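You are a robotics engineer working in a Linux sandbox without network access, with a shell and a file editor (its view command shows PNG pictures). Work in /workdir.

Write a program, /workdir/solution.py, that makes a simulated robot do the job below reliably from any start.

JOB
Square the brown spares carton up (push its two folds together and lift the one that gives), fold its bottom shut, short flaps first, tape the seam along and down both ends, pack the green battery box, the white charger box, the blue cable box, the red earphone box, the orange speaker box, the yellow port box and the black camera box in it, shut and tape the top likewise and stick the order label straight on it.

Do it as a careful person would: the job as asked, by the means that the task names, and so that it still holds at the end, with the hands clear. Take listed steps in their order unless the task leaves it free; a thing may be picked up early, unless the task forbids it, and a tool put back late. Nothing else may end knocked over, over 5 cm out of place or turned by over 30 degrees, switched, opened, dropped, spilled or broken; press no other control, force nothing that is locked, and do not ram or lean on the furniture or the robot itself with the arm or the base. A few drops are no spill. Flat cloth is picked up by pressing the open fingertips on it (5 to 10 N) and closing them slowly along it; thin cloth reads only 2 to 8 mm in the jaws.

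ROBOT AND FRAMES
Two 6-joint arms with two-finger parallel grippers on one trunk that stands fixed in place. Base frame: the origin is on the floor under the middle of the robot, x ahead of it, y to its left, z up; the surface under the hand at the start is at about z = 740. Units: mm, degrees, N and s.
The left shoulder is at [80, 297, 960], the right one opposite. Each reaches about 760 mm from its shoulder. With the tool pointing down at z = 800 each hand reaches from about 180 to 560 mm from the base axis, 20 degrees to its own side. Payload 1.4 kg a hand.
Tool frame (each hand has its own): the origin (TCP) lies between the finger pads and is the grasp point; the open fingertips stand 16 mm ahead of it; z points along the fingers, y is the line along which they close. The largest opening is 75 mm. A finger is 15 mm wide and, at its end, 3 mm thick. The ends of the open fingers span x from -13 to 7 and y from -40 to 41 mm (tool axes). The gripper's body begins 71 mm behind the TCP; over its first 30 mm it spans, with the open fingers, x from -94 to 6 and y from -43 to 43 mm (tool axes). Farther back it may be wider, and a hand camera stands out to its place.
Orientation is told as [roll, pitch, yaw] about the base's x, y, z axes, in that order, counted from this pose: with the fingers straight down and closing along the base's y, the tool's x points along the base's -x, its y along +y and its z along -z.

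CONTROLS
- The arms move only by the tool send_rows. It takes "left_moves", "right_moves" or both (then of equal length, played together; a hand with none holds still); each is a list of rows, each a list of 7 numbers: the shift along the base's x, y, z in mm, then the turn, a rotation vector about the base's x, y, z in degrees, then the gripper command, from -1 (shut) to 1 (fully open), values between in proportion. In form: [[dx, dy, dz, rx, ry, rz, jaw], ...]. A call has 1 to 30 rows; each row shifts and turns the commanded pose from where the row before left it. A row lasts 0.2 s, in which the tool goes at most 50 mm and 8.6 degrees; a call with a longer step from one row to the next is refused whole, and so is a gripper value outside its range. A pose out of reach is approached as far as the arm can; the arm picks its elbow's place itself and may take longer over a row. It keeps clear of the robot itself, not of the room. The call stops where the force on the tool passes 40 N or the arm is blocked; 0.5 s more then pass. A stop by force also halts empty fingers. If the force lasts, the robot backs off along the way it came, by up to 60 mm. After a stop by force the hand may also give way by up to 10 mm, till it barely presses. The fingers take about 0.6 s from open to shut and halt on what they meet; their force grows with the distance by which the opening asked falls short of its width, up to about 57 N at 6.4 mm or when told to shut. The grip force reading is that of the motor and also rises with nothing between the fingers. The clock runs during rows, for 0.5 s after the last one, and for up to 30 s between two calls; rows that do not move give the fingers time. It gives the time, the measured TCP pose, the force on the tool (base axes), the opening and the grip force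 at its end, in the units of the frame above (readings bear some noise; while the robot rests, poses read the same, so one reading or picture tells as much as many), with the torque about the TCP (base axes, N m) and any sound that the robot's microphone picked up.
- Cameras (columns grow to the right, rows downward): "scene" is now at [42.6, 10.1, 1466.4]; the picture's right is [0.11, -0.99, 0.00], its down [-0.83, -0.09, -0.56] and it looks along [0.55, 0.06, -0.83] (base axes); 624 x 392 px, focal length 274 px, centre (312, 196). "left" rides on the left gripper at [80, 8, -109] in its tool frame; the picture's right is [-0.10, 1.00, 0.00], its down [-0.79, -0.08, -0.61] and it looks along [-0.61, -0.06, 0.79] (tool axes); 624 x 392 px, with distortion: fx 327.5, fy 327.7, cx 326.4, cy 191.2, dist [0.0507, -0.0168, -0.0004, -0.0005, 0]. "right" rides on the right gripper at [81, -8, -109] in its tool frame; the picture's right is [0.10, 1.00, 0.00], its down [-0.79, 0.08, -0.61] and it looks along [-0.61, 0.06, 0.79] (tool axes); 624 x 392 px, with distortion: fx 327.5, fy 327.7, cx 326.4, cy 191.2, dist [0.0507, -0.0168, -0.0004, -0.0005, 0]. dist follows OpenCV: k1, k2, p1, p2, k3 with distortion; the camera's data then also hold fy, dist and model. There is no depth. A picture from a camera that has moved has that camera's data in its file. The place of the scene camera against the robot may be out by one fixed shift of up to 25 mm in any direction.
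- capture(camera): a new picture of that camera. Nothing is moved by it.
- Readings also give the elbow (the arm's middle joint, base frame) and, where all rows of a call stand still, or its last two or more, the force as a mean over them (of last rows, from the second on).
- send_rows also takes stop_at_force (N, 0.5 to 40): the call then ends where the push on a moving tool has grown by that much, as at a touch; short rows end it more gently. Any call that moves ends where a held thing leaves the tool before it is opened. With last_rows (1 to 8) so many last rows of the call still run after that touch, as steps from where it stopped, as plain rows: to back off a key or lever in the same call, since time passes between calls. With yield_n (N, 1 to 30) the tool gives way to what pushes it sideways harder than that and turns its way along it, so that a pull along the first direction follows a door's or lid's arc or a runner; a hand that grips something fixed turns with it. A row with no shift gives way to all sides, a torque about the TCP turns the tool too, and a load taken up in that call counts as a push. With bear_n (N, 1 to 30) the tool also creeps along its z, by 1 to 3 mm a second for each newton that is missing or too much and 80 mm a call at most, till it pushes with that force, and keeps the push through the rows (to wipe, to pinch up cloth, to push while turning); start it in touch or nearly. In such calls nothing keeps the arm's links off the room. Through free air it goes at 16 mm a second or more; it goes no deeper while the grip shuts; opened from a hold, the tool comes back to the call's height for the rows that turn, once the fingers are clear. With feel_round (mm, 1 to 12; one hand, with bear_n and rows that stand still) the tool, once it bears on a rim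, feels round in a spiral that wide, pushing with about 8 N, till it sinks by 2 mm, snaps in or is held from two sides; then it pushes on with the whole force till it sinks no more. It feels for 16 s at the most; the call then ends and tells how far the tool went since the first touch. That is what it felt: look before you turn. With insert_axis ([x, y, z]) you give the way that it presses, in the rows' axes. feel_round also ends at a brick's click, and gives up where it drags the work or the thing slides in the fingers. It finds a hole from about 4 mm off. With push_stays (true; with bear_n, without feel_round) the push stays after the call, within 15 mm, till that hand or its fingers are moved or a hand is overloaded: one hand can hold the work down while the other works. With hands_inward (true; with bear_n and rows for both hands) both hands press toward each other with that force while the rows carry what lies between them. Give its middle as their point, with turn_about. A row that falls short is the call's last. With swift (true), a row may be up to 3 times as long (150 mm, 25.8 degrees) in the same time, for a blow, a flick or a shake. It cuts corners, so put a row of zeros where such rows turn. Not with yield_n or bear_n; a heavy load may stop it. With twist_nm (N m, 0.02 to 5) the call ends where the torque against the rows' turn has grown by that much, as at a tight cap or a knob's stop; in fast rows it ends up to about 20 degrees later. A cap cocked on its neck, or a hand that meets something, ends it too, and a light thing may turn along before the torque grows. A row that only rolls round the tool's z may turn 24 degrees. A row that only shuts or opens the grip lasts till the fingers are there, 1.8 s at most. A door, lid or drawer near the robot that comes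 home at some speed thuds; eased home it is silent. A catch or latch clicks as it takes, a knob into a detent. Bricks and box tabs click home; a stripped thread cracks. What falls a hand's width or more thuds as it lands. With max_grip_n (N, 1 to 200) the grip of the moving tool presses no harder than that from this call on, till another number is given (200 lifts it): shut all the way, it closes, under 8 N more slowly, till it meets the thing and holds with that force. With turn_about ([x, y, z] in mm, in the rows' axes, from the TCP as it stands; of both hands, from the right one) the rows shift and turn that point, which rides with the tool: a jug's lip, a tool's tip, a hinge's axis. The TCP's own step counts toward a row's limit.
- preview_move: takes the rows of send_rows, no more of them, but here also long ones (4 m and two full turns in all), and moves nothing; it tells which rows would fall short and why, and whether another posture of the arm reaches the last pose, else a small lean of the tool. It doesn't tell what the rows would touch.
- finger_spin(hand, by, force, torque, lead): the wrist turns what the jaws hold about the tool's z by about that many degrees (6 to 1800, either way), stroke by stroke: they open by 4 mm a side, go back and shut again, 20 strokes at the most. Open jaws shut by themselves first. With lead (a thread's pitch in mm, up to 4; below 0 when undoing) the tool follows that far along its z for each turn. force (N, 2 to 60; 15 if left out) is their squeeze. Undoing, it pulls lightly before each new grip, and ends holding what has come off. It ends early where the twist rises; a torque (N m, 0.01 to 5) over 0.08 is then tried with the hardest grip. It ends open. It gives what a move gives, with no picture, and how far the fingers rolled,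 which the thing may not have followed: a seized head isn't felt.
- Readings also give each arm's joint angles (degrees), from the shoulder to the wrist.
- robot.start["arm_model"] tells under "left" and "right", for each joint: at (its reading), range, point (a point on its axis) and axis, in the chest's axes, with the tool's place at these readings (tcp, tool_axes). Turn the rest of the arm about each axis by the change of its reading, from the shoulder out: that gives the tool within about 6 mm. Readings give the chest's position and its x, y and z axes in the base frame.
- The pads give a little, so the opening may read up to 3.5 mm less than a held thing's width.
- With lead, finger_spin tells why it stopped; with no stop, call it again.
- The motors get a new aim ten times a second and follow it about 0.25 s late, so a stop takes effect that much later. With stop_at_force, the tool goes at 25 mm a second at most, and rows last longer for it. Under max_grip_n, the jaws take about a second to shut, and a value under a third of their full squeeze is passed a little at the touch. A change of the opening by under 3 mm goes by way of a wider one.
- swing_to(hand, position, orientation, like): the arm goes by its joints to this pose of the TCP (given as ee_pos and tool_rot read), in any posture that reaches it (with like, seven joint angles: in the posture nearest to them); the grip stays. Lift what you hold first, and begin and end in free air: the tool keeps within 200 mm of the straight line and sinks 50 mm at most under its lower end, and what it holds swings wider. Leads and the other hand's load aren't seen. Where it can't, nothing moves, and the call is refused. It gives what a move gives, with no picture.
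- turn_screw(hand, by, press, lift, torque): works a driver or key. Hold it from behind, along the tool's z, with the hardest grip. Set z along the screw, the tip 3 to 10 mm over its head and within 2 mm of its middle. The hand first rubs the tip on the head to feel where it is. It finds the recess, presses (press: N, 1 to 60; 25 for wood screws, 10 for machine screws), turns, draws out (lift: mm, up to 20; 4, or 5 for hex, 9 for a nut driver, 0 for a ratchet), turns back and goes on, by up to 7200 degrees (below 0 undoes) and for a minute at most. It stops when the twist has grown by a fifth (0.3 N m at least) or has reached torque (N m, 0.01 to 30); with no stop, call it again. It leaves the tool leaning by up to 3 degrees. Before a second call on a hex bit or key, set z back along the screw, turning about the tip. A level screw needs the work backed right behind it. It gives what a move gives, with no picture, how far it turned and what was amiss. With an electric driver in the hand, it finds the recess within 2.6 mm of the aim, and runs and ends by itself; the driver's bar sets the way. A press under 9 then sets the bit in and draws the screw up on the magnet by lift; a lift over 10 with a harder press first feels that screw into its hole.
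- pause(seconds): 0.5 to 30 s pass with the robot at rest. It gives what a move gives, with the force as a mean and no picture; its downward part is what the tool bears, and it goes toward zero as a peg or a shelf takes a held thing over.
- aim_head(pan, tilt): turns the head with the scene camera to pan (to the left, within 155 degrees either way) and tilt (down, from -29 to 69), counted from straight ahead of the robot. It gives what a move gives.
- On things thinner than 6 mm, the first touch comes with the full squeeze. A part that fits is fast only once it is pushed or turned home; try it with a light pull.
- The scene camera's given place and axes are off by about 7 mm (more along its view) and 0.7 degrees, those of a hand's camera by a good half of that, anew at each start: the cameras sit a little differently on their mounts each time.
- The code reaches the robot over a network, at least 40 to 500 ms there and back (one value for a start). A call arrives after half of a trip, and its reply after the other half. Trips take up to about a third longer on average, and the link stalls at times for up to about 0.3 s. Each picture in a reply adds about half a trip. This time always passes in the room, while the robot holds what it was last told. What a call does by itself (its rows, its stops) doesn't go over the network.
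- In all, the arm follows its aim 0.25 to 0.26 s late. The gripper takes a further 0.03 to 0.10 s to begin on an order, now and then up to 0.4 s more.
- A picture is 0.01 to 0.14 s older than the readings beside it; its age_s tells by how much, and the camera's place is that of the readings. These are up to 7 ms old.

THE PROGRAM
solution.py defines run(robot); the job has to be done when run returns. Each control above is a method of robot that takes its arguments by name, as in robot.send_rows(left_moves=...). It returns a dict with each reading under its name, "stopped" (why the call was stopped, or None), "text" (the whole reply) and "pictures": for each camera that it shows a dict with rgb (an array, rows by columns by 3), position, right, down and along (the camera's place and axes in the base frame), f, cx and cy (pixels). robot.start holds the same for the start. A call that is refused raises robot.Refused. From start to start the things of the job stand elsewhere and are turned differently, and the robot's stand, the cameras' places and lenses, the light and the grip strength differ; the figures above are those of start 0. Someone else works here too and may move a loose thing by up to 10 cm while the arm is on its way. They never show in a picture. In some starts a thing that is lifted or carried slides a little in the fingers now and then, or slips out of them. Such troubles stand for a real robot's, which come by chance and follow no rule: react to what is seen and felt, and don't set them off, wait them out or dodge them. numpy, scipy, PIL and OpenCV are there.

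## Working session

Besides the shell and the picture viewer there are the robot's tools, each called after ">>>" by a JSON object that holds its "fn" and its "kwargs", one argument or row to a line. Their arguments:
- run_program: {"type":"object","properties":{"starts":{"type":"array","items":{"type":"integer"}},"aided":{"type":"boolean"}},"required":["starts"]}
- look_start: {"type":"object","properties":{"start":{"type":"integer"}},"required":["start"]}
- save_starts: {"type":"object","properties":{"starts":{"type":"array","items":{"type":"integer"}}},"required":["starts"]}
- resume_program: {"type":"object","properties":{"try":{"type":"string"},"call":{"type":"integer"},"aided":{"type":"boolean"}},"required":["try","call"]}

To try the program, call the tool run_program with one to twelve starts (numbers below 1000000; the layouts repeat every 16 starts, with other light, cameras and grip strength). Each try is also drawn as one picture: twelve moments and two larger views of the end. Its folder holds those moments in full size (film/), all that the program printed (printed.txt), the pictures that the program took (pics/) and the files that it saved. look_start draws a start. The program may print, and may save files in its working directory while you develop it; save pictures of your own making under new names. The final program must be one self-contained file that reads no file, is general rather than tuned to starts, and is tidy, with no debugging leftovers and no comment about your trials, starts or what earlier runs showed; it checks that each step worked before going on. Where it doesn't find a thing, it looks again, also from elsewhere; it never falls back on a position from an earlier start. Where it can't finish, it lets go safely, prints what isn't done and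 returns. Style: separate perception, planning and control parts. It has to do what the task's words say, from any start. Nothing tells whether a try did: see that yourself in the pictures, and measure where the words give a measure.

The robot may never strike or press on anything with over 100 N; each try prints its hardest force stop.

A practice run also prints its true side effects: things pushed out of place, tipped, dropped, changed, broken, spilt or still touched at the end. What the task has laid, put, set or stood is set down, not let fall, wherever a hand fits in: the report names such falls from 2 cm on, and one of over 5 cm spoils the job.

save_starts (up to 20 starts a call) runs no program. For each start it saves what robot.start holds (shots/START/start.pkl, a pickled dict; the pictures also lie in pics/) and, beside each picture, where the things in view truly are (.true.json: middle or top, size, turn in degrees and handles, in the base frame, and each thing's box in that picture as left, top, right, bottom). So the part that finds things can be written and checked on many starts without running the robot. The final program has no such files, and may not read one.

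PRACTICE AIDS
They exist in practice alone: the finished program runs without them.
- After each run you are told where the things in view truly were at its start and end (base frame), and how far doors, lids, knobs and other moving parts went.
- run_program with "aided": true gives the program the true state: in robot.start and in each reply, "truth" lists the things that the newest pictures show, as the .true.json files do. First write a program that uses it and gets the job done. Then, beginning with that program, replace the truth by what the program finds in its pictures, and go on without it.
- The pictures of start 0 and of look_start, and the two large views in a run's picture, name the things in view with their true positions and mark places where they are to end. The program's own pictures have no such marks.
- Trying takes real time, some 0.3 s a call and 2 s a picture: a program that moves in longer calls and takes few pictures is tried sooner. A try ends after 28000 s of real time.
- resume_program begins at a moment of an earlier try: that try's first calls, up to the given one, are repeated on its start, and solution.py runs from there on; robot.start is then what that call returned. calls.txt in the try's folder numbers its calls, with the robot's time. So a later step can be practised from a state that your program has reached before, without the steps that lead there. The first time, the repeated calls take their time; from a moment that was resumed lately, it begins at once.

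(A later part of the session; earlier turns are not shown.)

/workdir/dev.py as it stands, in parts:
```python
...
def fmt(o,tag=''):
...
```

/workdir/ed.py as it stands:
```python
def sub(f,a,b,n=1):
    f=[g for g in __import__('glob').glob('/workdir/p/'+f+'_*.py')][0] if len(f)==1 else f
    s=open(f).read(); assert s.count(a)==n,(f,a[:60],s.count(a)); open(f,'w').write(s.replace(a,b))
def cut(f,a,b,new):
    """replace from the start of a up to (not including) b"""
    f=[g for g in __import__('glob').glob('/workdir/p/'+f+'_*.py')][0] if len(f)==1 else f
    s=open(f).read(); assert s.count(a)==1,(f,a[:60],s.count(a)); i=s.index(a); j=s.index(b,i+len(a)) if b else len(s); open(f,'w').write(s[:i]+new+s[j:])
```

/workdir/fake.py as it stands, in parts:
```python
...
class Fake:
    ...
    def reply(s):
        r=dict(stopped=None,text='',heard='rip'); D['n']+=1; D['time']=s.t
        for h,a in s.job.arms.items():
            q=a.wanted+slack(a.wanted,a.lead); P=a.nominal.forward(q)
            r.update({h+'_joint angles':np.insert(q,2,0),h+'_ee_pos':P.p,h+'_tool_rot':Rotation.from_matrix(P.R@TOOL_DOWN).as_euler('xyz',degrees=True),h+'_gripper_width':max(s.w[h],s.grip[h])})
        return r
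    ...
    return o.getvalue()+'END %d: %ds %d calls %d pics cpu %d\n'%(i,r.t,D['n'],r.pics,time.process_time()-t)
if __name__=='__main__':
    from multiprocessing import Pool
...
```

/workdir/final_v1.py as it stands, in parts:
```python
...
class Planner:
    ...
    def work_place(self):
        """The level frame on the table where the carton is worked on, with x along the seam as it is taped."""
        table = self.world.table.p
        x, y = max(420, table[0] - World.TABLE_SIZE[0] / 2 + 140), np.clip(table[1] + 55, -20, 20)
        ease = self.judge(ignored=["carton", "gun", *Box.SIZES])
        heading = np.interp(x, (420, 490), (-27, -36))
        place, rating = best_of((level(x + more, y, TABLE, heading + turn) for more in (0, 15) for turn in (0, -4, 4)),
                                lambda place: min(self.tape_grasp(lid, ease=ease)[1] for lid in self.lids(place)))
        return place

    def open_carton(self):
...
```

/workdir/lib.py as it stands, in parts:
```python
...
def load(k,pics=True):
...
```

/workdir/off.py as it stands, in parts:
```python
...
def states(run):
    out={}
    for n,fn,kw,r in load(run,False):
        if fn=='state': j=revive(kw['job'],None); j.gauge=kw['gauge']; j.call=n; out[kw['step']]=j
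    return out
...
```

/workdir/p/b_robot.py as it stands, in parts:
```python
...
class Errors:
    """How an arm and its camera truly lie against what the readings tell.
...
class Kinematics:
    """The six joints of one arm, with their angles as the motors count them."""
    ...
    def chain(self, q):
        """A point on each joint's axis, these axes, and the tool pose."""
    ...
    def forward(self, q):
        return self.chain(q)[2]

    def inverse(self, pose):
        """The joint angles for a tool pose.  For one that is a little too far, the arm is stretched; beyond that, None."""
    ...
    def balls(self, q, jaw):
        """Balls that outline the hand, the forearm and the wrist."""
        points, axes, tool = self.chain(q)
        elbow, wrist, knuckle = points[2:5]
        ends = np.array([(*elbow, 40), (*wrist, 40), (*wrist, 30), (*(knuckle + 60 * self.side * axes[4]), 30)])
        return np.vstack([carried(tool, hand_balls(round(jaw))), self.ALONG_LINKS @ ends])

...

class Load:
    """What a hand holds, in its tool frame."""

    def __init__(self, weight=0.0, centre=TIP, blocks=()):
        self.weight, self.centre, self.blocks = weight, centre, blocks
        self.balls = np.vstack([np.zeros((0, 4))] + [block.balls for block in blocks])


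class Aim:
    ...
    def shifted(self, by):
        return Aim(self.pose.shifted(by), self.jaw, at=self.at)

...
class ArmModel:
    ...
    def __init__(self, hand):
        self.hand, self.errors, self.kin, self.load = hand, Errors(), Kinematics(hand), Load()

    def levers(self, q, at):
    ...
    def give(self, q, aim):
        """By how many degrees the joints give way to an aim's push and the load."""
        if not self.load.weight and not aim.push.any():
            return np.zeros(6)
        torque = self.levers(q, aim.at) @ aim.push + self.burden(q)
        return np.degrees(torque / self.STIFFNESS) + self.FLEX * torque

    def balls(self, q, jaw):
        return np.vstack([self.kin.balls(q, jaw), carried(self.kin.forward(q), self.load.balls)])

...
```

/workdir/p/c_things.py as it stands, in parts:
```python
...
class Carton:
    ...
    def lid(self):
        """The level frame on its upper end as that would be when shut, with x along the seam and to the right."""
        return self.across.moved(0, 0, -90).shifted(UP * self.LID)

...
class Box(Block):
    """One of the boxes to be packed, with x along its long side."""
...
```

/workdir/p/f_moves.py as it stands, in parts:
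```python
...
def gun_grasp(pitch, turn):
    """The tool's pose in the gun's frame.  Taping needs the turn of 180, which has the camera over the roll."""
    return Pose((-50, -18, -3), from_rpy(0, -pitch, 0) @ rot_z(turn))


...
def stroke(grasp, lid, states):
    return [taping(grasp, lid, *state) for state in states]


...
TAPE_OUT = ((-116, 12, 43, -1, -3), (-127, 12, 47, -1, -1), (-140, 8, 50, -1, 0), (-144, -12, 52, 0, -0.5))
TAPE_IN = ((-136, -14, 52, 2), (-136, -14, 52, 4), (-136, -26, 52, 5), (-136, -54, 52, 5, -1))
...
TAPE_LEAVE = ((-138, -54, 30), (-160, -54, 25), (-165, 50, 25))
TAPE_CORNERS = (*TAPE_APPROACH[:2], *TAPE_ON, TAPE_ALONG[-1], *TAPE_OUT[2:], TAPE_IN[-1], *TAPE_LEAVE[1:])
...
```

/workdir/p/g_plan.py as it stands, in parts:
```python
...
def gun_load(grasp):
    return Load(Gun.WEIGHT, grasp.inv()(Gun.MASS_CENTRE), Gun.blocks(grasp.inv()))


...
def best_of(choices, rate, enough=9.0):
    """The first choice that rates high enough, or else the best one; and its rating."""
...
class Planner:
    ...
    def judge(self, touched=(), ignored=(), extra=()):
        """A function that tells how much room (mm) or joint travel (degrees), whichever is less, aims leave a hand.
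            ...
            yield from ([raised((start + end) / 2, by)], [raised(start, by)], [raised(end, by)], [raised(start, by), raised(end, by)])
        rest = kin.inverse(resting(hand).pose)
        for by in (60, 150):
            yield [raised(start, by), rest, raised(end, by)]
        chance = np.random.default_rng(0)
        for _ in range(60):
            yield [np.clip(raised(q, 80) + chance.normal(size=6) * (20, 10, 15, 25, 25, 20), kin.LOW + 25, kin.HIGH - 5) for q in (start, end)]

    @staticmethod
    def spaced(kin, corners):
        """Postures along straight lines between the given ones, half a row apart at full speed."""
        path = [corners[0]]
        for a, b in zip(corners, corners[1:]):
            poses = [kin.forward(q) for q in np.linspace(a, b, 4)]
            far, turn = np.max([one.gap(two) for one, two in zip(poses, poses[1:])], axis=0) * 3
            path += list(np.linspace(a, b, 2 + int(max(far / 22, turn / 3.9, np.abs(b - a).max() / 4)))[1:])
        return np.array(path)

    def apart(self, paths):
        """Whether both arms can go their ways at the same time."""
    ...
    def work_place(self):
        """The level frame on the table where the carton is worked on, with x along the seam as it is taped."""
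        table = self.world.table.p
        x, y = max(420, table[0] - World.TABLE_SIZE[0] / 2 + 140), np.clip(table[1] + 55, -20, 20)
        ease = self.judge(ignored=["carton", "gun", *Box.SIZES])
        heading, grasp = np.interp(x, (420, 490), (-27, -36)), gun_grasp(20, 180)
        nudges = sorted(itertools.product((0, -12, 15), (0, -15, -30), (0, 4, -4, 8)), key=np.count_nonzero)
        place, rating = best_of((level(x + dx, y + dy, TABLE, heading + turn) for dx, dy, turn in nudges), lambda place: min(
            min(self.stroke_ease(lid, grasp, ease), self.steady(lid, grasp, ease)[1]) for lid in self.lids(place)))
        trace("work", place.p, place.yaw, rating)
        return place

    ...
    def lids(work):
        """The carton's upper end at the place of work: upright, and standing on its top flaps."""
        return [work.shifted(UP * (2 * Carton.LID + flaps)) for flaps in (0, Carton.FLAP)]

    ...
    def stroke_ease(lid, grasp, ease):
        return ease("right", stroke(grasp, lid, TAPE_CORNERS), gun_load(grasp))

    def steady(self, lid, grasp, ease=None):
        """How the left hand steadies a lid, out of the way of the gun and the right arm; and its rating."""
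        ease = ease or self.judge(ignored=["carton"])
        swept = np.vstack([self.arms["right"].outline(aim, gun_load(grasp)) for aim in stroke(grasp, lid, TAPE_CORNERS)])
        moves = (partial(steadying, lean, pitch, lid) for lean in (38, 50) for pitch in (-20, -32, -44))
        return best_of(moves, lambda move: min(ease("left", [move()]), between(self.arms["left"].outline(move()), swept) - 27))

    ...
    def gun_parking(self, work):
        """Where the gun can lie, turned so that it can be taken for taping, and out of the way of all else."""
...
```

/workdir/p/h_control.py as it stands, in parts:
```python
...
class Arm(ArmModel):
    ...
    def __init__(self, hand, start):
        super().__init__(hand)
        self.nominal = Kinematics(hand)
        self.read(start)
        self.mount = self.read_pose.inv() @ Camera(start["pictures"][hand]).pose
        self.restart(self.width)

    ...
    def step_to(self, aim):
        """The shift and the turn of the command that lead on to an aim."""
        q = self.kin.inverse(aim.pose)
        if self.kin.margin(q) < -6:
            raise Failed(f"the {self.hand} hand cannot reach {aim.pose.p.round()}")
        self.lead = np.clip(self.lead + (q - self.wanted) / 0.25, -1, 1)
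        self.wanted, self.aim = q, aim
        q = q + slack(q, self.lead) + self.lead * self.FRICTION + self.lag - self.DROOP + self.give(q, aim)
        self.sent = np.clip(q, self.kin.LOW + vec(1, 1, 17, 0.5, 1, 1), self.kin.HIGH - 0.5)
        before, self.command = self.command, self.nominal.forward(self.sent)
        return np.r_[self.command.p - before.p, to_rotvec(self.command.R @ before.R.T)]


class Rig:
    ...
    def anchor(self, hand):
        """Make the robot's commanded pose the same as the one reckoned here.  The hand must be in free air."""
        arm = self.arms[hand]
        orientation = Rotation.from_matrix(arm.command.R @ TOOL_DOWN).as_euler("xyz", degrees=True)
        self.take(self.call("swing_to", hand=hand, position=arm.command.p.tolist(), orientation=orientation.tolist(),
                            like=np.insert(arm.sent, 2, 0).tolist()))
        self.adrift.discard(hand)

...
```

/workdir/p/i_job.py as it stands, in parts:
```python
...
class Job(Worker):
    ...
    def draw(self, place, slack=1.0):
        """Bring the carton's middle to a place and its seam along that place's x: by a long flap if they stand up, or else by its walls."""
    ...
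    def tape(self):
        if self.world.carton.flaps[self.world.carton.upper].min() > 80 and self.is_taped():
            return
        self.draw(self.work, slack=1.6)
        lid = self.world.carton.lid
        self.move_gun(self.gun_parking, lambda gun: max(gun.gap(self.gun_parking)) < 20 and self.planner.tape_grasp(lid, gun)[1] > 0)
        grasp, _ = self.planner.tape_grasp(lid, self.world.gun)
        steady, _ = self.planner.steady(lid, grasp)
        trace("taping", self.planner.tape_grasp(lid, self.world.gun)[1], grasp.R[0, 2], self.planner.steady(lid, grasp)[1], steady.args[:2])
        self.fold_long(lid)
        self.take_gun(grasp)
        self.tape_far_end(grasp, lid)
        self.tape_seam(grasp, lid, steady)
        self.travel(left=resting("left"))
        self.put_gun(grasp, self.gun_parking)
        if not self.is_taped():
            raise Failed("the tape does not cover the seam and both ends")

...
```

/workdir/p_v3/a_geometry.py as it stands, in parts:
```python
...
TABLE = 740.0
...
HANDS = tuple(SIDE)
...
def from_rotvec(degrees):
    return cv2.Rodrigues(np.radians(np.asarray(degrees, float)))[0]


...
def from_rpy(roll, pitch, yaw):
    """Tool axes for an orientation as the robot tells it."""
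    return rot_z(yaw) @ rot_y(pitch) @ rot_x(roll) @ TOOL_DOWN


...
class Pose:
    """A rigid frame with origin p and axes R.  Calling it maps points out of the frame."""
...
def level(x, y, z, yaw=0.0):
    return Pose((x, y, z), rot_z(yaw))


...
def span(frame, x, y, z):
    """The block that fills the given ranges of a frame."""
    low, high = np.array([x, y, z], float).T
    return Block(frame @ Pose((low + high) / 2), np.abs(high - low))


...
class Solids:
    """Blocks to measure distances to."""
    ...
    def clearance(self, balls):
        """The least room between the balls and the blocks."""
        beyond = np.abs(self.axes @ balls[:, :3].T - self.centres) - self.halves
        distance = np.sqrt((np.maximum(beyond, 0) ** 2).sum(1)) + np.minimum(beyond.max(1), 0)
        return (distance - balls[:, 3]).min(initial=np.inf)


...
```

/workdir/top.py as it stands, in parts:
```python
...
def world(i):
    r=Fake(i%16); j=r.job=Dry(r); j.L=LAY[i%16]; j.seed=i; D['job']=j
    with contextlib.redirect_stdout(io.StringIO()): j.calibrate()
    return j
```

```bash
cd /workdir && cat near.py; grep -h -E " (work|taping|calibration) " runs/073_start*/trace.txt | cut -c1-250; grep "robot's body" runs/0[0-6]*/printed.txt runs/070*/printed.txt | cut -c1-260
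```

```text
# near.py RUN hand calls : estimated fingertip place and the nearest modelled things
import sys
from off import *
run,hand=sys.argv[1:3]; calls=[int(c) for c in sys.argv[3].split(',')]; S=states(run)
for n,fn,kw,r in load(run,False):
    if n in calls and fn=='send_rows':
        j=[j for j in S.values() if j.call<n][-1]; B={}
        for h in HANDS: q=np.delete(r[h+'_joint angles'],2); B[h]=j.arms[h].kin.balls(q,r[h+'_gripper_width']); B[h+'q']=q
        O=j.world.obstacles('table'); out=[]
        for o in O:
            d=[Solids([o]).clearance(b[None]) for b in B[hand]]; out.append((min(d),getattr(o,'name',fmt(o.pose.p)),int(np.argmin(d))))
        d=cdist(B['left'][:,:3],B['right'][:,:3])-B['left'][:,3:]-B['right'][:,3]; i,k=np.unravel_index(d.argmin(),d.shape)
        print(n,'q',fmt(B[hand+'q']),'tip',fmt(j.arms[hand].kin.forward(B[hand+'q'])(TIP)),'gauge',fmt(j.gauge),['%d %s b%d'%o for o in sorted(out)[:3]],'arms %d L%d R%d'%(d.min(),i,k))
#29 69s calibration (6 6) 0.93 gauge[-1,0,0] table[525,-36,740] [-0.1 -0.1  0.4  2.2  0.6  0.3][9,-2,0] [-0.7 -0.   0.9  3.2  0.2 -3.4][17,7,1]
#34 74s work [420,-11,740] -31 11
#34 74s == 2 clear the place of work (real 52 cpu 3)
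#149 333s taping 17 0.34 20 (38 -20)
#406 889s taping 11 0.34 20 (38 -20)
#29 71s calibration (6 6) 0.95 gauge[0,0,0] table[527,-136,740] [-0.8  0.2  0.3  2.2 -1.  -0.4][10,-1,1] [-0.6 -0.3  0.4 -1.6 -0.8  2.3][-4,-1,1]
#34 76s work [408,-20,740] -31 7
#34 76s == 2 clear the place of work (real 55 cpu 4)
#139 328s taping 21 0.34 20 (38 -20)
#373 854s taping 11 0.34 20 (38 -20)
#29 66s calibration (6 6) 0.94 gauge[0,1,0] table[520,-83,740] [-0.5 -0.2  0.2  0.3  0.2 -2.6][1,-4,0] [-1.  -0.2  1.1  4.4 -0.2 -2.4][23,7,0]
#34 71s work [420,-20,740] -27 11
#34 71s == 2 clear the place of work (real 53 cpu 3)
#143 306s taping 12 0.34 20 (38 -20)
#211 430s taping 24 0.34 20 (38 -20)
#269 546s taping 26 0.34 20 (38 -20)
#342 682s taping 17 0.34 20 (38 -20)
#29 66s calibration (6 6) 0.94 gauge[-1,1,0] table[525,-34,740] [-0.4 -0.1  0.7  2.4 -0.5  1.5][13,0,0] [-0.5 -0.6  1.3  0.2  1.3 -1.8][5,8,1]
#34 71s work [420,20,740] -27 11
#34 71s == 2 clear the place of work (real 50 cpu 3)
#120 275s taping 16 0.34 20 (38 -20)
#356 787s taping 11 0.34 20 (38 -20)
#29 69s calibration (6 6) 0.92 gauge[0,0,0] table[675,-184,740] [ 0.2  0.3 -0.2 -1.   1.7  3. ][-6,-2,1] [ 0.2 -0.5  0.3 -0.7  1.5 -2.2][-1,5,1]
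#34 74s work [490,-20,740] -32 13
#34 74s == 2 clear the place of work (real 51 cpu 3)
#144 329s taping 16 0.34 18 (38 -44)
#434 947s taping 17 0.34 21 (38 -32)
#29 65s calibration (6 6) 0.96 gauge[-2,1,0] table[512,-30,740] [ 0.1 -0.1  0.5  0.9  0.7  0.5][5,-1,0] [ 0.1 -0.2  0.4 -0.7  1.8 -2.5][-2,7,1]
#34 70s work [420,20,740] -27 11
#34 70s == 2 clear the place of work (real 48 cpu 3)
#182 380s taping 23 0.34 20 (38 -20)
#416 890s taping 11 0.34 20 (38 -20)
#29 70s calibration (6 6) 0.95 gauge[-1,-2,0] table[624,-185,740] [-0.   0.5 -0.3  1.3  1.  -2.1][4,-6,1] [-0.6 -0.3  0.4  0.9 -1.1  2.4][6,-2,0]
#34 76s work [439,-20,740] -29 11
#34 76s == 2 clear the place of work (real 53 cpu 3)
#158 354s taping 5 0.34 20 (38 -20)
#394 880s taping 11 0.34 20 (38 -20)
#29 64s calibration (6 6) 0.94 gauge[0,-2,0] table[574,-34,740] [-0.2 -0.2  0.4  1.1  1.1  1.6][6,-5,0] [-0.8 -0.2  0.7  1.6  0.7 -2.2][9,8,1]
#34 69s work [420,20,740] -27 11
#34 69s == 2 clear the place of work (real 52 cpu 3)
#134 280s taping 20 0.34 20 (38 -20)
#398 805s taping 11 0.34 20 (38 -20)
#29 73s calibration (6 6) 0.91 gauge[0,0,0] table[522,-35,740] [-0.4  0.1  0.1  2.5  0.6  0.1][10,-4,0] [-0.5  0.2  0.8  3.3  0.2 -3.1][17,5,0]
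#34 79s work [408,20,740] -27 9
#34 79s == 2 clear the place of work (real 55 cpu 3)
#162 382s taping 20 0.34 20 (38 -20)
#225 514s taping 22 0.34 20 (38 -20)
#285 644s taping 23 0.34 20 (38 -20)
#344 774s taping 24 0.34 20 (38 -20)
#29 68s calibration (6 6) 0.91 gauge[-3,-2,0] table[509,-136,740] [ 0.3  0.3  0.2  2.9  1.5 -6.1][11,-9,0] [-0.6 -0.2  0.2 -1.8 -0.7  2.1][-7,-1,2]
#34 73s work [420,-20,740] -27 11
#34 73s == 2 clear the place of work (real 51 cpu 3)
#125 291s taping 35 0.34 20 (38 -20)
#392 874s taping 11 0.34 20 (38 -20)
#29 66s calibration (6 6) 0.93 gauge[1,-1,0] table[524,-86,740] [-0.4  0.2 -0.3  0.6  0.8  2.8][0,-3,0] [-0.8 -0.1  0.1 -0.4  0.8  0.1][-1,6,0]
#34 71s work [420,-20,740] -27 11
#34 71s == 2 clear the place of work (real 49 cpu 3)
#152 327s taping 16 0.34 20 (38 -20)
#389 828s taping 11 0.34 20 (38 -20)
#29 75s calibration (6 6) 0.94 gauge[-2,0,0] table[576,-87,740] [ 0.9  0.2 -0.5 -0.1  4.1  1.2][-5,-6,0] [-0.3 -0.1  0.8  1.8  1.8  0.6][11,7,2]
#34 81s work [420,-20,740] -27 11
#34 81s == 2 clear the place of work (real 54 cpu 3)
#122 315s taping 27 0.34 20 (38 -20)
#380 921s taping 11 0.34 20 (38 -20)
runs/004_start0/printed.txt:right hand would fall short: row 1 (row 1: the arm would meet the robot's body; short by 63.0 mm and 0.0 degrees; no clear posture reaches the last pose from here)
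runs/027_start8/printed.txt:   #148 !! right hand out of reach, approached as far as the arm can: row 3 (row 3: the arm would meet the robot's body; short by 8.0 mm and 1.0 degrees)
runs/028_start8/printed.txt:right hand would fall short: row 17, 18, 19, 20, 21, 22, 23 (row 17: the arm would meet the robot's body; short by 11.0 mm and 0.0 degrees; no clear posture reaches the last pose from here; it does with the tool turned by [1.0, 7.0,
runs/047_start24/printed.txt:#311 702s !! left hand out of reach, approached as far as the arm can: row 5 (row 5: the arm would meet the robot's body; short by 13.0 mm and 0.0 degrees)
runs/047_start24/printed.txt:#326 728s !! left hand out of reach, approached as far as the arm can: row 5 (row 5: the arm would meet the robot's body; short by 9.0 mm and 0.0 degrees)
runs/047_start24/printed.txt:#341 754s !! left hand out of reach, approached as far as the arm can: row 6 (row 6: the arm would meet the robot's body; short by 12.0 mm and 0.0 degrees)
runs/047_start30/printed.txt:#62 127s !! left hand out of reach, approached as far as the arm can: row 12 (row 12: the arm would meet the robot's body; short by 4.0 mm and 2.0 degrees)
runs/047_start30/printed.txt:#73 142s !! left hand out of reach, approached as far as the arm can: row 12 (row 12: the arm would meet the robot's body; short by 4.0 mm and 2.0 degrees)
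runs/047_start30/printed.txt:#296 655s !! left hand out of reach, approached as far as the arm can: row 12 (row 12: the arm would meet the robot's body; short by 4.0 mm and 2.0 degrees)
runs/047_start30/printed.txt:#307 671s !! left hand out of reach, approached as far as the arm can: row 12 (row 12: the arm would meet the robot's body; short by 4.0 mm and 2.0 degrees)
runs/047_start30/printed.txt:#318 686s !! left hand out of reach, approached as far as the arm can: row 12 (row 12: the arm would meet the robot's body; short by 4.0 mm and 2.0 degrees)
runs/070_start66/printed.txt:#302 624s !! right hand out of reach, approached as far as the arm can: row 3 (row 3: the arm would meet the robot's body; short by 4.0 mm and 0.0 degrees)
runs/070_start68/printed.txt:#258 539s !! stopped in row 6 (right hand): the force on the tool passed its limit at 45 N (the readings are from after the stop) (hand on the robot's body); the commanded pose is now the measured one
runs/070_start68/printed.txt:Drawing back, as stopped in row 6 (right hand): the force on the tool passed its limit at 45 N (the readings are from after the stop) (hand on the robot's body); the commanded pose is now the measured one.
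```

```bash
cd /workdir && cat > post.py <<'EOF'
# commanded clearance of the arms from the robot's post: post.py 'glob'
import sys,glob
from off import *
POST=Solids([span(Pose(), (-100, -28), (-37, 37), (860, 1500))])
def one(run):
    C={};K={h:Kinematics(h) for h in HANDS};out=[];stops=[]
    for n,fn,kw,r in load(run,False):
        if fn=='start': C={h:Pose(r[h+'_ee_pos'],from_rpy(*r[h+'_tool_rot'])) for h in HANDS}
        if fn=='swing_to': C[kw['hand']]=Pose(kw['position'],from_rpy(*kw['orientation']))
        if fn!='send_rows': continue
        for h in HANDS:
            best=(999,)
            cl=[]
            for k,row in enumerate(kw.get(h+'_moves',[])):
                C[h]=Pose(C[h].p+row[:3],from_rotvec(np.array(row[3:6]))@C[h].R)
                q=K[h].inverse(C[h])
                if q is None or K[h].chain(q)[0][4][0]>160: cl.append(99); continue
                B=K[h].balls(q,22); c=POST.clearance(B); cl.append(c)
                if c<best[0]: best=(c,n,h,k+1,fmt(K[h].chain(q)[0][4]),len(B)-int(np.argmin([POST.clearance(b[None]) for b in B])) if c<30 else 0)
            if best[0]<60: out.append(best)
            if r['stopped'] or h+' hand out of reach' in r['text']:
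                if "robot's body" in r['text']: stops.append((n,r['text'].split('can: ')[-1][:7],fmt(np.array(cl))))
                C[h]=Pose(r[h+'_ee_pos'],from_rpy(*r[h+'_tool_rot']))
    return run,['%d #%d %s r%d %s b-%d'%o for o in sorted(out)[:2]],stops[:2]
if __name__=='__main__':
    from multiprocessing import Pool
    R=[p.split('/')[1].replace('start','') for p in sorted(glob.glob('runs/'+sys.argv[1]))]
    for o in Pool(2).imap(one,R): print(*o)
EOF
OMP_NUM_THREADS=1 timeout 550 python3 post.py '07[23]_*'
```

```text
072_72 ['35 #477 right r19 [44,62,1040] b-0', '36 #190 right r19 [46,56,1132] b-0'] []
072_73 ['41 #693 right r19 [51,40,1043] b-0', '45 #397 right r19 [56,32,1128] b-0'] []
072_74 ['32 #185 right r19 [41,62,1133] b-0', '37 #476 right r19 [46,67,1049] b-0'] []
072_75 ['26 #160 right r19 [33,41,1138] b-4', '36 #161 right r1 [45,33,1147] b-0'] []
072_76 ['41 #472 right r19 [50,21,1038] b-0', '46 #179 right r19 [53,10,1128] b-0'] []
072_77 ['34 #387 right r19 [43,34,1048] b-0', '40 #164 right r19 [48,21,1135] b-0'] []
072_78 ['31 #217 right r19 [35,12,1127] b-0', '31 #452 right r19 [37,19,1041] b-0'] []
072_79 ['31 #432 right r19 [36,18,1044] b-0', '33 #158 right r19 [37,10,1133] b-0'] []
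072_80 ['45 #182 right r19 [56,26,1131] b-0', '47 #444 right r19 [60,35,1045] b-0'] []
072_81 ['34 #162 right r19 [42,30,1136] b-0', '35 #463 right r19 [44,36,1052] b-0'] []
072_82 ['50 #431 right r19 [64,74,1044] b-0', '50 #154 right r19 [64,66,1128] b-0'] []
072_83 ['29 #504 right r19 [36,26,1036] b-4', '31 #179 right r19 [37,19,1122] b-0'] []
073_75 ['20 #441 right r19 [26,53,1053] b-4', '21 #186 right r19 [27,49,1138] b-4'] []
073_84 ['22 #175 right r19 [28,45,1125] b-4', '23 #408 right r19 [29,54,1040] b-4'] []
073_85 ['1 #298 right r19 [6,1,1141] b-1', '2 #241 right r19 [6,2,1139] b-1'] [(180, 'row 17 ', '[91,86,82,77,72,66,60,54,47,41,36,30,24,19,17,15,13,11,9]'), (181, 'row 2 (', '[16,17]')]
073_86 ['26 #158 right r19 [33,65,1134] b-4', '27 #391 right r19 [35,68,1048] b-4'] []
073_87 [] []
073_88 ['34 #220 right r19 [43,54,1129] b-0', '38 #452 right r19 [49,59,1044] b-0'] []
073_89 ['42 #195 right r19 [53,37,1130] b-0', '43 #431 right r19 [54,50,1046] b-0'] []
073_90 ['19 #434 right r19 [24,64,1050] b-4', '22 #170 right r19 [28,59,1134] b-4'] []
073_91 ['0 #257 right r19 [1,52,1138] b-4', '1 #316 right r19 [1,52,1138] b-4'] [(197, 'row 14 ', '[72,67,62,58,53,48,43,38,34,29,24,20,15,11,10,8,7,5,4]'), (257, 'row 13 ', '[69,65,60,55,50,46,41,36,31,26,21,17,12,8,6,5,4,2,1]')]
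073_92 ['39 #428 right r19 [49,25,1041] b-0', '43 #162 right r19 [51,14,1126] b-0'] []
073_94 ['32 #424 right r19 [39,23,1043] b-0', '34 #187 right r19 [39,13,1129] b-0'] []
073_95 ['29 #415 right r19 [34,21,1047] b-4', '29 #160 right r19 [32,8,1136] b-1'] []
```

```bash
cd /workdir && cat > w37.py <<'EOF'
import sys
from off import *
POST=Solids([span(Pose(), (-100, -28), (-37, 37), (860, 1500))])
for run in sys.argv[1:]:
    S=states(run); j=S[2]; P=j.planner; arm=j.arms['right']; g=gun_grasp(20,180)
    print(run,'board',fmt(j.world.board),'table',fmt(j.world.table),'lid',fmt(S[7].world.carton.lid))
    ease=P.judge(ignored=["carton","gun",*Box.SIZES])
    def post(lid):
        arm.load=gun_load(g); out=[]
        for a in stroke(g,lid,TAPE_OUT+TAPE_IN+TAPE_LEAVE):
            q=arm.kin.inverse(a.pose)
            if q is not None: out.append(POST.clearance(arm.nominal.balls(q+arm.give(q,a),22)))
        arm.load=Load(); return min(out)
    print('actual post',post(S[7].world.carton.lid))
    y0=np.clip(j.world.table.p[1]+55,-20,20)
    for x in (408,420,435):
      for y in (y0+15,y0,y0-15,y0-30):
        print(x,'%d'%y,' | '.join('%d: s%3d h%3d p%3d'%(h,*[min(f(l) for l in P.lids(level(x,y,TABLE,h))) for f in (lambda l:P.stroke_ease(l,g,ease),lambda l:P.steady(l,g,ease)[1],post)]) for h in (-23,-27,-31,-35,-39,-43)))
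EOF
OMP_NUM_THREADS=1 timeout 550 python3 w37.py 073_85 073_91 073_90
```

```text
073_85 board [654,-16,740]/0 table [520,-83,740]/0 lid [417,-22,928]/-27
actual post 12.787506875898686
408 -5 -23: s 11 h 19 p  1 | -27: s 11 h 19 p  2 | -31: s 11 h 19 p  7 | -35: s 11 h 13 p 10 | -39: s 11 h  9 p 15 | -43: s 11 h  2 p 24
408 -20 -23: s 11 h 19 p  1 | -27: s 11 h 19 p  2 | -31: s 11 h 19 p  6 | -35: s 11 h 16 p 11 | -39: s 11 h  9 p 16 | -43: s 11 h  7 p 23
408 -35 -23: s 11 h 19 p  1 | -27: s 11 h 19 p  2 | -31: s 11 h 19 p  6 | -35: s 11 h 16 p 11 | -39: s 11 h 15 p 16 | -43: s 11 h 12 p 23
408 -50 -23: s 11 h 19 p  1 | -27: s 11 h 19 p  3 | -31: s 11 h 19 p  6 | -35: s 11 h 16 p 12 | -39: s 11 h 19 p 17 | -43: s 11 h 13 p 23
420 -5 -23: s 11 h 19 p 14 | -27: s 11 h 19 p 15 | -31: s 11 h 19 p 17 | -35: s 11 h  9 p 20 | -39: s 11 h 13 p 25 | -43: s 11 h -2 p 34
420 -20 -23: s 11 h 19 p 14 | -27: s 11 h 19 p 15 | -31: s 11 h 19 p 18 | -35: s 11 h 12 p 21 | -39: s 11 h 11 p 26 | -43: s 11 h  3 p 33
420 -35 -23: s 11 h 19 p 14 | -27: s 11 h 19 p 15 | -31: s 11 h 19 p 18 | -35: s 11 h 12 p 21 | -39: s 11 h 11 p 26 | -43: s 11 h  8 p 33
420 -50 -23: s 11 h 19 p 14 | -27: s 11 h 19 p 15 | -31: s 11 h 19 p 18 | -35: s 11 h 19 p 22 | -39: s 11 h 17 p 26 | -43: s 11 h 14 p 33
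435 -5 -23: s 11 h 19 p 30 | -27: s 11 h 19 p 28 | -31: s 11 h 14 p 29 | -35: s 11 h 11 p 33 | -39: s 11 h  8 p 38 | -43: s 11 h-11 p 45
435 -20 -23: s 11 h 19 p 30 | -27: s 11 h 19 p 31 | -31: s 11 h 15 p 30 | -35: s 11 h 18 p 33 | -39: s 11 h  9 p 38 | -43: s 11 h -4 p 45
435 -35 -23: s 11 h 19 p 30 | -27: s 11 h 19 p 31 | -31: s 11 h 14 p 31 | -35: s 11 h 19 p 33 | -39: s 11 h 16 p 38 | -43: s 11 h  1 p 45
435 -50 -23: s 11 h 19 p 30 | -27: s 11 h 19 p 31 | -31: s 11 h 10 p 34 | -35: s 11 h 19 p 34 | -39: s 11 h 15 p 39 | -43: s 11 h  8 p 45
073_91 board [584,135,740]/0 table [522,-35,740]/0 lid [401,25,928]/-26
actual post 7.038410633631543
408 35 -23: s  6 h 19 p 11 | -27: s  9 h 19 p 11 | -31: s 11 h 10 p 13 | -35: s 11 h 11 p 18 | -39: s  1 h -2 p 25 | -43: s-10 h-17 p 33
408 20 -23: s  5 h 19 p 10 | -27: s  9 h 19 p 12 | -31: s 11 h 18 p 14 | -35: s 11 h 14 p 17 | -39: s 11 h  5 p 25 | -43: s -3 h -9 p 32
408 5 -23: s  5 h 19 p 10 | -27: s  9 h 19 p 12 | -31: s 11 h 19 p 14 | -35: s 11 h  9 p 18 | -39: s 11 h 12 p 23 | -43: s  7 h -1 p 31
408 -10 -23: s  5 h 19 p 10 | -27: s  9 h 19 p 11 | -31: s 11 h 19 p 14 | -35: s 11 h 17 p 18 | -39: s 11 h 13 p 23 | -43: s 11 h  4 p 31
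420 35 -23: s  0 h 19 p 21 | -27: s  0 h 19 p 21 | -31: s  3 h 14 p 23 | -35: s  8 h 11 p 28 | -39: s  1 h -3 p 34 | -43: s  0 h-20 p 41
420 20 -23: s  0 h 19 p 22 | -27: s  0 h 19 p 21 | -31: s  3 h 15 p 24 | -35: s  8 h 13 p 27 | -39: s 11 h  2 p 34 | -43: s  0 h-12 p 41
420 5 -23: s  0 h 19 p 23 | -27: s  0 h 19 p 22 | -31: s  3 h 19 p 24 | -35: s 11 h 13 p 28 | -39: s 11 h  9 p 33 | -43: s  9 h -3 p 41
420 -10 -23: s  0 h 19 p 23 | -27: s  2 h 19 p 23 | -31: s 11 h 19 p 24 | -35: s 11 h 14 p 28 | -39: s 11 h 10 p 33 | -43: s 11 h  3 p 41
435 35 -23: s -1 h 19 p 33 | -27: s -1 h 19 p 33 | -31: s  0 h 11 p 36 | -35: s  0 h  8 p 40 | -39: s  2 h -5 p 45 | -43: s 11 h-25 p 51
435 20 -23: s -1 h 19 p 33 | -27: s  0 h 19 p 34 | -31: s  0 h 13 p 36 | -35: s  0 h  9 p 40 | -39: s 10 h  1 p 45 | -43: s 11 h-18 p 51
435 5 -23: s -1 h 19 p 37 | -27: s  0 h 19 p 34 | -31: s  0 h 19 p 36 | -35: s  6 h  9 p 40 | -39: s 11 h  8 p 45 | -43: s 11 h-11 p 51
435 -10 -23: s  2 h 19 p 38 | -27: s  0 h 19 p 35 | -31: s  7 h 19 p 36 | -35: s 11 h  9 p 40 | -39: s 11 h 13 p 45 | -43: s 11 h -4 p 51
073_90 board [694,8,740]/0 table [574,-34,740]/0 lid [417,27,928]/-27
actual post 25.258074570563423
408 35 -23: s 11 h 19 p 17 | -27: s 11 h 19 p 17 | -31: s 11 h 14 p 19 | -35: s 11 h 11 p 23 | -39: s  1 h -3 p 30 | -43: s-10 h-18 p 37
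408 20 -23: s 11 h 19 p 17 | -27: s 11 h 19 p 17 | -31: s 11 h 17 p 19 | -35: s 11 h 13 p 23 | -39: s 11 h  4 p 30 | -43: s -3 h-10 p 36
408 5 -23: s 11 h 19 p 17 | -27: s 11 h 19 p 18 | -31: s 11 h 19 p 20 | -35: s 11 h 15 p 23 | -39: s 11 h 11 p 28 | -43: s  7 h -2 p 36
408 -10 -23: s 11 h 19 p 17 | -27: s 11 h 19 p 19 | -31: s 11 h 19 p 20 | -35: s 11 h 16 p 24 | -39: s 11 h 12 p 29 | -43: s 11 h  3 p 36
420 35 -23: s 11 h 19 p 26 | -27: s 11 h 19 p 27 | -31: s 11 h 13 p 29 | -35: s 11 h 10 p 33 | -39: s  1 h -4 p 39 | -43: s  0 h-21 p 45
420 20 -23: s 11 h 19 p 28 | -27: s 11 h 19 p 27 | -31: s 11 h 14 p 29 | -35: s 11 h 12 p 33 | -39: s 11 h  1 p 39 | -43: s  0 h-13 p 45
420 5 -23: s 11 h 19 p 30 | -27: s 11 h 19 p 27 | -31: s 11 h 19 p 30 | -35: s 11 h 11 p 33 | -39: s 11 h  8 p 38 | -43: s  9 h -5 p 46
420 -10 -23: s 11 h 19 p 30 | -27: s 11 h 19 p 29 | -31: s 11 h 19 p 30 | -35: s 11 h 12 p 33 | -39: s 11 h  9 p 39 | -43: s 11 h  1 p 46
435 35 -23: s 11 h 19 p 38 | -27: s 11 h 19 p 39 | -31: s 11 h 10 p 41 | -35: s 11 h  7 p 45 | -39: s  2 h -6 p 50 | -43: s 11 h-27 p 54
435 20 -23: s 11 h 19 p 39 | -27: s 11 h 19 p 39 | -31: s 11 h 12 p 41 | -35: s 11 h  9 p 45 | -39: s 11 h  1 p 50 | -43: s 11 h-21 p 55
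435 5 -23: s 11 h 19 p 43 | -27: s 11 h 19 p 39 | -31: s 11 h 16 p 42 | -35: s 11 h 15 p 46 | -39: s 11 h  6 p 50 | -43: s 11 h-14 p 55
435 -10 -23: s 11 h 19 p 45 | -27: s 11 h 19 p 41 | -31: s 11 h 17 p 42 | -35: s 11 h 14 p 46 | -39: s 11 h 11 p 51 | -43: s 11 h -6 p 55
```

```bash
cd /workdir && cat > w37.py <<'EOF'
import sys
from off import *
for run in sys.argv[1:]:
    S=states(run); g=gun_grasp(20,180); out=[]
    for k in (7,19):
        if k not in S: continue
        j=S[k]; arm=j.arms['right']; lid=j.world.carton.lid
        q=arm.kin.inverse(stroke(g,lid,TAPE_OUT)[-1].pose)
        out.append((fmt(arm.nominal.chain(q)[0][4]),fmt(lid.p[:2]-j.work.p[:2]),'%.0f'%(lid.yaw-j.work.yaw)))
    print(run,out)
EOF
OMP_NUM_THREADS=1 timeout 550 python3 w37.py 073_75 073_84 073_85 073_86 073_87 073_88 073_89 073_90 073_91 073_92 073_94 073_95; grep -c "stroke out" runs/07[23]*/trace.txt | tr '\n' ' ' | sed 's/runs\///g;s/\/trace.txt//g'
```

```text
073_75 [('[30,48,1132]', '[0,3]', '-0'), ('[29,52,1048]', '[-1,4]', '-0')]
073_84 [('[32,44,1121]', '[-8,5]', '1'), ('[33,53,1037]', '[-9,3]', '-1')]
073_85 [('[16,11,1134]', '[-3,-2]', '-0'), ('[10,1,1135]', '[-9,-8]', '0')]
073_86 [('[37,64,1127]', '[-3,11]', '-0'), ('[38,67,1043]', '[-2,9]', '-1')]
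073_87 [('[122,37,1121]', '[-2,-1]', '1'), ('[119,42,1038]', '[-6,0]', '0')]
073_88 [('[46,53,1123]', '[-5,5]', '0'), ('[52,58,1039]', '[1,5]', '-1')]
073_89 [('[56,36,1125]', '[-3,3]', '0'), ('[57,49,1042]', '[-4,3]', '-2')]
073_90 [('[31,58,1128]', '[-3,7]', '-0'), ('[28,63,1044]', '[-7,8]', '-1')]
073_91 [('[8,55,1133]', '[-7,5]', '0'), ('[5,51,1133]', '[-10,1]', '0')]
073_92 [('[54,12,1120]', '[2,-5]', '-0'), ('[52,23,1037]', '[-1,3]', '-1')]
073_94 [('[42,11,1123]', '[-3,2]', '-0'), ('[43,21,1040]', '[-3,5]', '-1')]
073_95 [('[35,6,1128]', '[0,-4]', '-0'), ('[37,20,1044]', '[1,3]', '-1')]
072_start72:2 072_start73:2 072_start74:2 072_start75:1 072_start76:2 072_start77:2 072_start78:2 072_start79:2 072_start80:2 072_start81:2 072_start82:2 072_start83:2 073_start75:2 073_start84:2 073_start85:0 073_start86:2 073_start87:2 073_start88:2 073_start89:2 073_start90:2 073_start91:0 073_start92:2 073_start94:2 073_start95:2 
```

```bash
cd /workdir && cat > e1.py <<'EOF'
from ed import *
sub('b','''class Load:
    """What a hand holds''','''def off_post(command):
    """How many mm a commanded pose leaves the wrist before the robot bars its way, for the sake of its post."""
    x, y, _ = command(-Kinematics.TCP)
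    return x - 25 + max(0, abs(y) - 70)


class Load:
    """What a hand holds''')
sub('b','''        self.hand, self.errors, self.kin, self.load = hand, Errors(), Kinematics(hand), Load()
''','''        self.hand, self.errors, self.load = hand, Errors(), Load()
        self.kin = self.nominal = Kinematics(hand)
''')
sub('h','''        self.nominal = Kinematics(hand)
''','')
sub('h','''        before, self.command = self.command, self.nominal.forward(self.sent)
''','''        command = self.nominal.forward(self.sent)
        before, self.command = self.command, command.shifted((max(0, -off_post(command)), 0, 0))
''')
sub('g','''        ease = self.judge(ignored=["carton", "gun", *Box.SIZES])
        heading, grasp = np.interp(x, (420, 490), (-27, -36)), gun_grasp(20, 180)
        nudges = sorted(itertools.product((0, -12, 15), (0, -15, -30), (0, 4, -4, 8)), key=np.count_nonzero)
        place, rating = best_of((level(x + dx, y + dy, TABLE, heading + turn) for dx, dy, turn in nudges), lambda place: min(
            min(self.stroke_ease(lid, grasp, ease), self.steady(lid, grasp, ease)[1]) for lid in self.lids(place)))
''','''        heading = np.interp(x, (420, 490), (-27, -36))
        nudges = sorted(itertools.product((0, 10, 20), (0, -15, -30), (0, 4, -4, 8, -8, -11)), key=lambda nudge: np.abs(nudge) @ (1, 1, 3))
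        place, rating = best_of((level(x + dx, y + dy, TABLE, heading + turn) for dx, dy, turn in nudges),
                                lambda place: min(map(self.taping_ease, self.lids(place))))
''')
sub('g','''    @staticmethod
    def stroke_ease(lid, grasp, ease):
        return ease("right", stroke(grasp, lid, TAPE_CORNERS), gun_load(grasp))
''','''    def taping_ease(self, lid):
        """How well a lid lies for both hands to tape it."""
        ease, grasp = self.judge(ignored=["carton", "gun", *Box.SIZES]), gun_grasp(20, 180)
        return min(self.stroke_ease(lid, grasp, ease), self.steady(lid, grasp, ease)[1])

    def stroke_ease(self, lid, grasp, ease):
        """How a stroke over a lid rates.  It is at the near edge that the wrist comes closest to the robot's post."""
        arm, rating = self.arms["right"], ease("right", stroke(grasp, lid, TAPE_CORNERS), gun_load(grasp))
        at_edge = arm.kin.inverse(stroke(grasp, lid, TAPE_OUT)[-1].pose)
        return rating if at_edge is None else min(rating, 0.6 * off_post(arm.nominal.forward(at_edge)) - 1)
''')
sub('i','''        self.draw(self.work, slack=1.6)
''','''        self.draw(self.work, slack=1.6 if self.planner.taping_ease(self.world.carton.lid) > -1 else 0.6)
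''')
EOF
PYTHONPATH=. python3 e1.py && OMP_NUM_THREADS=1 timeout 570 python3 fake.py 0:32 'WARN|failed|CRASH|Stopped| work | parking' | cut -c1-110 | paste - - - | cut -c1-220
```

```text
0(0) 1:work [440,-20,740] -30 11 | 1:parking [450,-355,769]/80 13	1(1) 1:work [440,-20,740] -30 11 | 1:parking [460,-325,769]/68 17	2(2) 1:work [440,20,740] -30 11 | 1:parking [480,-295,769]/80 17
3(3) 1:work [420,-20,740] -27 11 | 1:parking [450,-385,769]/80 17	4(4) 1:work [420,-20,740] -27 11 | 1:parking [390,-385,769]/92 13	5(5) 1:work [420,-20,740] -27 11 | 1:parking [340,-345,769]/68 13
6(6) 1:work [420,20,740] -27 11 | 1:parking [370,-315,769]/68 14	7(7) 1:work [490,-20,740] -32 15 | 1:parking [450,-395,769]/80 13	8(8) 1:work [420,20,740] -27 11 | 1:parking [350,-305,769]/68 13
9(9) 1:work [440,-20,740] -30 11 | 1:parking [460,-355,769]/80 17	10(10) 1:work [420,20,740] -27 11 | 1:parking [360,-305,769]/68 13	11(11) 1:work [420,20,740] -27 11 | 1:parking [360,-305,769]/68 13
12(12) 1:work [420,-20,740] -27 11 | 1:parking [390,-385,769]/80 17	13(13) 1:work [440,-20,740] -30 11 | 1:parking [450,-395,769]/80 13	14(14) 1:work [420,-20,740] -27 11 | 1:parking [380,-355,769]/80 13
15(15) 1:work [440,-20,740] -30 11 | 1:parking [450,-355,769]/80 17	16(0) 1:work [437,-20,740] -29 11 | 1:parking [450,-350,769]/80 13	17(1) 1:work [444,-20,740] -30 12 | 1:parking [460,-326,769]/68 17
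18(2) 1:work [439,15,740] -29 11 | 1:parking [470,-317,769]/80 16	19(3) 1:work [420,-20,740] -27 11 | 1:parking [450,-372,769]/80 17	20(4) 1:work [420,-20,740] -27 11 | 1:parking [380,-377,769]/92 13
21(5) 1:work [420,-20,740] -27 10 | 1:parking [340,-341,769]/68 12	22(6) 1:work [430,16,740] -27 11 | 1:parking [370,-312,769]/68 15	23(7) 1:work [488,-20,740] -32 13 | 1:parking [450,-391,769]/80 13
24(8) 1:work [420,20,740] -27 11 | 1:parking [360,-306,769]/68 13	25(9) 1:work [443,-20,740] -30 12 | 1:parking [460,-353,769]/80 17	26(10) 1:work [420,16,740] -27 11 | 1:parking [350,-313,769]/68 13
27(11) 1:work [420,20,740] -27 11 | 1:parking [370,-307,769]/68 13	28(12) 1:work [420,-20,740] -27 11 | 1:parking [400,-327,769]/68 17	29(13) 1:work [444,-20,740] -30 11 | 1:parking [450,-387,769]/80 13
30(14) 1:work [420,-20,740] -27 11 | 1:parking [380,-347,769]/68 13	31(15) 1:work [439,-20,740] -29 11 | 1:parking [450,-350,769]/80 17	
```

```bash
cd /workdir && cat > w37.py <<'EOF'
import sys,glob
from off import *
import plib
def one(run):
    j=states(run)[2]; out=[]
    plib.trace=lambda *a: out.append(' '.join(fmt(x) for x in a))
    t=time.process_time(); w=j.planner.work_place()
    try: j.planner.gun_parking(w)
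    except Failed as e: out.append(str(e))
    return run,fmt(j.work),out,'%.1f'%(time.process_time()-t)
from multiprocessing import Pool
for o in Pool(2).imap(one,[p.split('/')[1].replace('start','') for p in sorted(glob.glob('runs/073_*'))]): print(*o)
EOF
OMP_NUM_THREADS=1 timeout 250 python3 w37.py;  OMP_NUM_THREADS=1 timeout 320 python3 fake.py 32:64 'WARN|failed|CRASH|Stopped' | cut -c1-160 | grep -E 'WARN|failed|CRASH|Stopped'
```

```text
073_75 [420,-11,740]/-31 ['work [420,4,740] -35 11', 'parking [330,-313,769]/56 13'] 0.8
073_84 [408,-20,740]/-31 ['work [420,-50,740] -31 3', 'parking [350,-393,769]/80 13'] 1.1
073_85 [420,-20,740]/-26 ['work [440,-20,740] -31 9', 'parking [330,-351,769]/68 13'] 0.6
073_86 [420,20,740]/-26 ['work [430,20,740] -27 11', 'parking [370,-311,769]/68 13'] 0.4
073_87 [490,-20,740]/-31 ['work [490,-20,740] -32 13', 'parking [450,-393,769]/80 13'] 0.4
073_88 [420,20,740]/-26 ['work [420,20,740] -27 11', 'parking [330,-289,769]/56 13'] 0.4
073_89 [439,-20,740]/-29 ['work [439,-20,740] -29 11', 'parking [460,-354,769]/80 17'] 0.4
073_90 [420,20,740]/-26 ['work [430,20,740] -27 11', 'parking [360,-304,769]/68 13'] 0.4
073_91 [408,20,740]/-26 ['work [420,5,740] -35 11', 'parking [330,-314,769]/56 13'] 0.7
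073_92 [420,-20,740]/-26 ['work [420,-20,740] -27 11', 'parking [400,-335,769]/68 17'] 0.4
073_94 [420,-20,740]/-26 ['work [420,-20,740] -27 11', 'parking [370,-354,769]/68 13'] 0.4
073_95 [420,-20,740]/-26 ['work [430,-20,740] -27 11', 'parking [450,-352,769]/80 17'] 0.4
```

```bash
cd /workdir && cat > w37.py <<'EOF'
import sys
from off import *
for run in sys.argv[1:]:
    S=states(run); j=S[2]; P=j.planner; arm=j.arms['right']; g=gun_grasp(20,180)
    print(run,'board',fmt(j.world.board),'table',fmt(j.world.table),'feeder',fmt(j.world.feeder))
    for x in (410,420,430,440):
      for y in (10,-20,-35,-50,-65):
        print(x,'%3d'%y,' | '.join('%d: %3d'%(h,min(map(P.taping_ease,P.lids(level(x,y,TABLE,h))))) for h in (-23,-27,-31,-35,-39,-43,-47)))
    lid=P.lids(level(420,-35,TABLE,-35))
    for l in lid:
        e=P.judge(ignored=["carton","gun",*Box.SIZES]); print([int(e('right',[a],gun_load(g))) for a in stroke(g,l,TAPE_CORNERS)])
EOF
OMP_NUM_THREADS=1 timeout 550 python3 w37.py 073_84; grep -n "def leaflet" -B1 -A6 p/c_things.py
```

```text
073_84 board [584,-51,740]/-11 table [527,-136,740]/0 feeder [635,-393,815]/-42
410  10 -23:   6 | -27:   7 | -31:  10 | -35:  11 | -39:  11 | -43:  -2 | -47: -20
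410 -20 -23:   2 | -27:   3 | -31:   5 | -35:   8 | -39:  11 | -43:  10 | -47:  -7
410 -35 -23:   0 | -27:   1 | -31:   3 | -35:   5 | -39:   9 | -43:  11 | -47:   0
410 -50 -23:  -1 | -27:  -1 | -31:   0 | -35:   3 | -39:   7 | -43:  10 | -47:   5
410 -65 -23:   0 | -27:   0 | -31:  -1 | -35:   1 | -39:   4 | -43:   8 | -47:  11
420  10 -23:   0 | -27:   0 | -31:   2 | -35:   5 | -39:   8 | -43:  -4 | -47: -26
420 -20 -23:   1 | -27:   0 | -31:  -1 | -35:   0 | -39:   3 | -43:   7 | -47: -13
420 -35 -23:   1 | -27:   2 | -31:   0 | -35:  -1 | -39:   1 | -43:   5 | -47:  -7
420 -50 -23:   0 | -27:   1 | -31:   2 | -35:   0 | -39:   0 | -43:   3 | -47:  -1
420 -65 -23:  -1 | -27:  -1 | -31:   0 | -35:   2 | -39:   0 | -43:   1 | -47:   4
430  10 -23:   0 | -27:   2 | -31:   1 | -35:  -1 | -39:   0 | -43:  -9 | -47: -27
430 -20 -23:  -1 | -27:  -1 | -31:   0 | -35:   2 | -39:   0 | -43:   0 | -47: -19
430 -35 -23:   0 | -27:  -1 | -31:  -1 | -35:   0 | -39:   2 | -43:  -1 | -47: -13
430 -50 -23:   0 | -27:   0 | -31:  -1 | -35:  -1 | -39:   0 | -43:   0 | -47:  -7
430 -65 -23:  -1 | -27:  -1 | -31:  -1 | -35:   0 | -39:  -1 | -43:   2 | -47:  -2
440  10 -23:   0 | -27:  -1 | -31:   0 | -35:   0 | -39:   2 | -43: -15 | -47: -25
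440 -20 -23:  -1 | -27:  -1 | -31:  -1 | -35:   0 | -39:  -1 | -43:   0 | -47: -20
440 -35 -23:  -1 | -27:  -1 | -31:  -1 | -35:   0 | -39:   0 | -43:  -1 | -47: -21
440 -50 -23:   0 | -27:  -1 | -31:  -1 | -35:  -1 | -39:   0 | -43:   0 | -47: -21
440 -65 -23:   0 | -27:  -1 | -31:   0 | -35:   0 | -39:  -1 | -43:   1 | -47: -19
[54, -1, 54, 44, 38, 36, 11, 31, 57]
[57, 44, 69, 55, 38, 36, 37, 53, 58]
177-    @staticmethod
178:    def leaflet(board, high=300):
179-        return span(board @ Pose(R=rot_y(36)), (0, 4), (-210, 210), (0, high))
180-
181-    def room(self):
182-        """All that stands fast, but for the table: the robot's plate, post and shoulders, the walls and the cupboard."""
183-        blocks = [self.PLATE, span(Pose(), (-100, -28), (-37, 37), (860, 1500))]
184-        blocks += [span(Pose(Kinematics(hand).base), (-50, 48), (-50, 50), (-85, 55)) for hand in HANDS]
```

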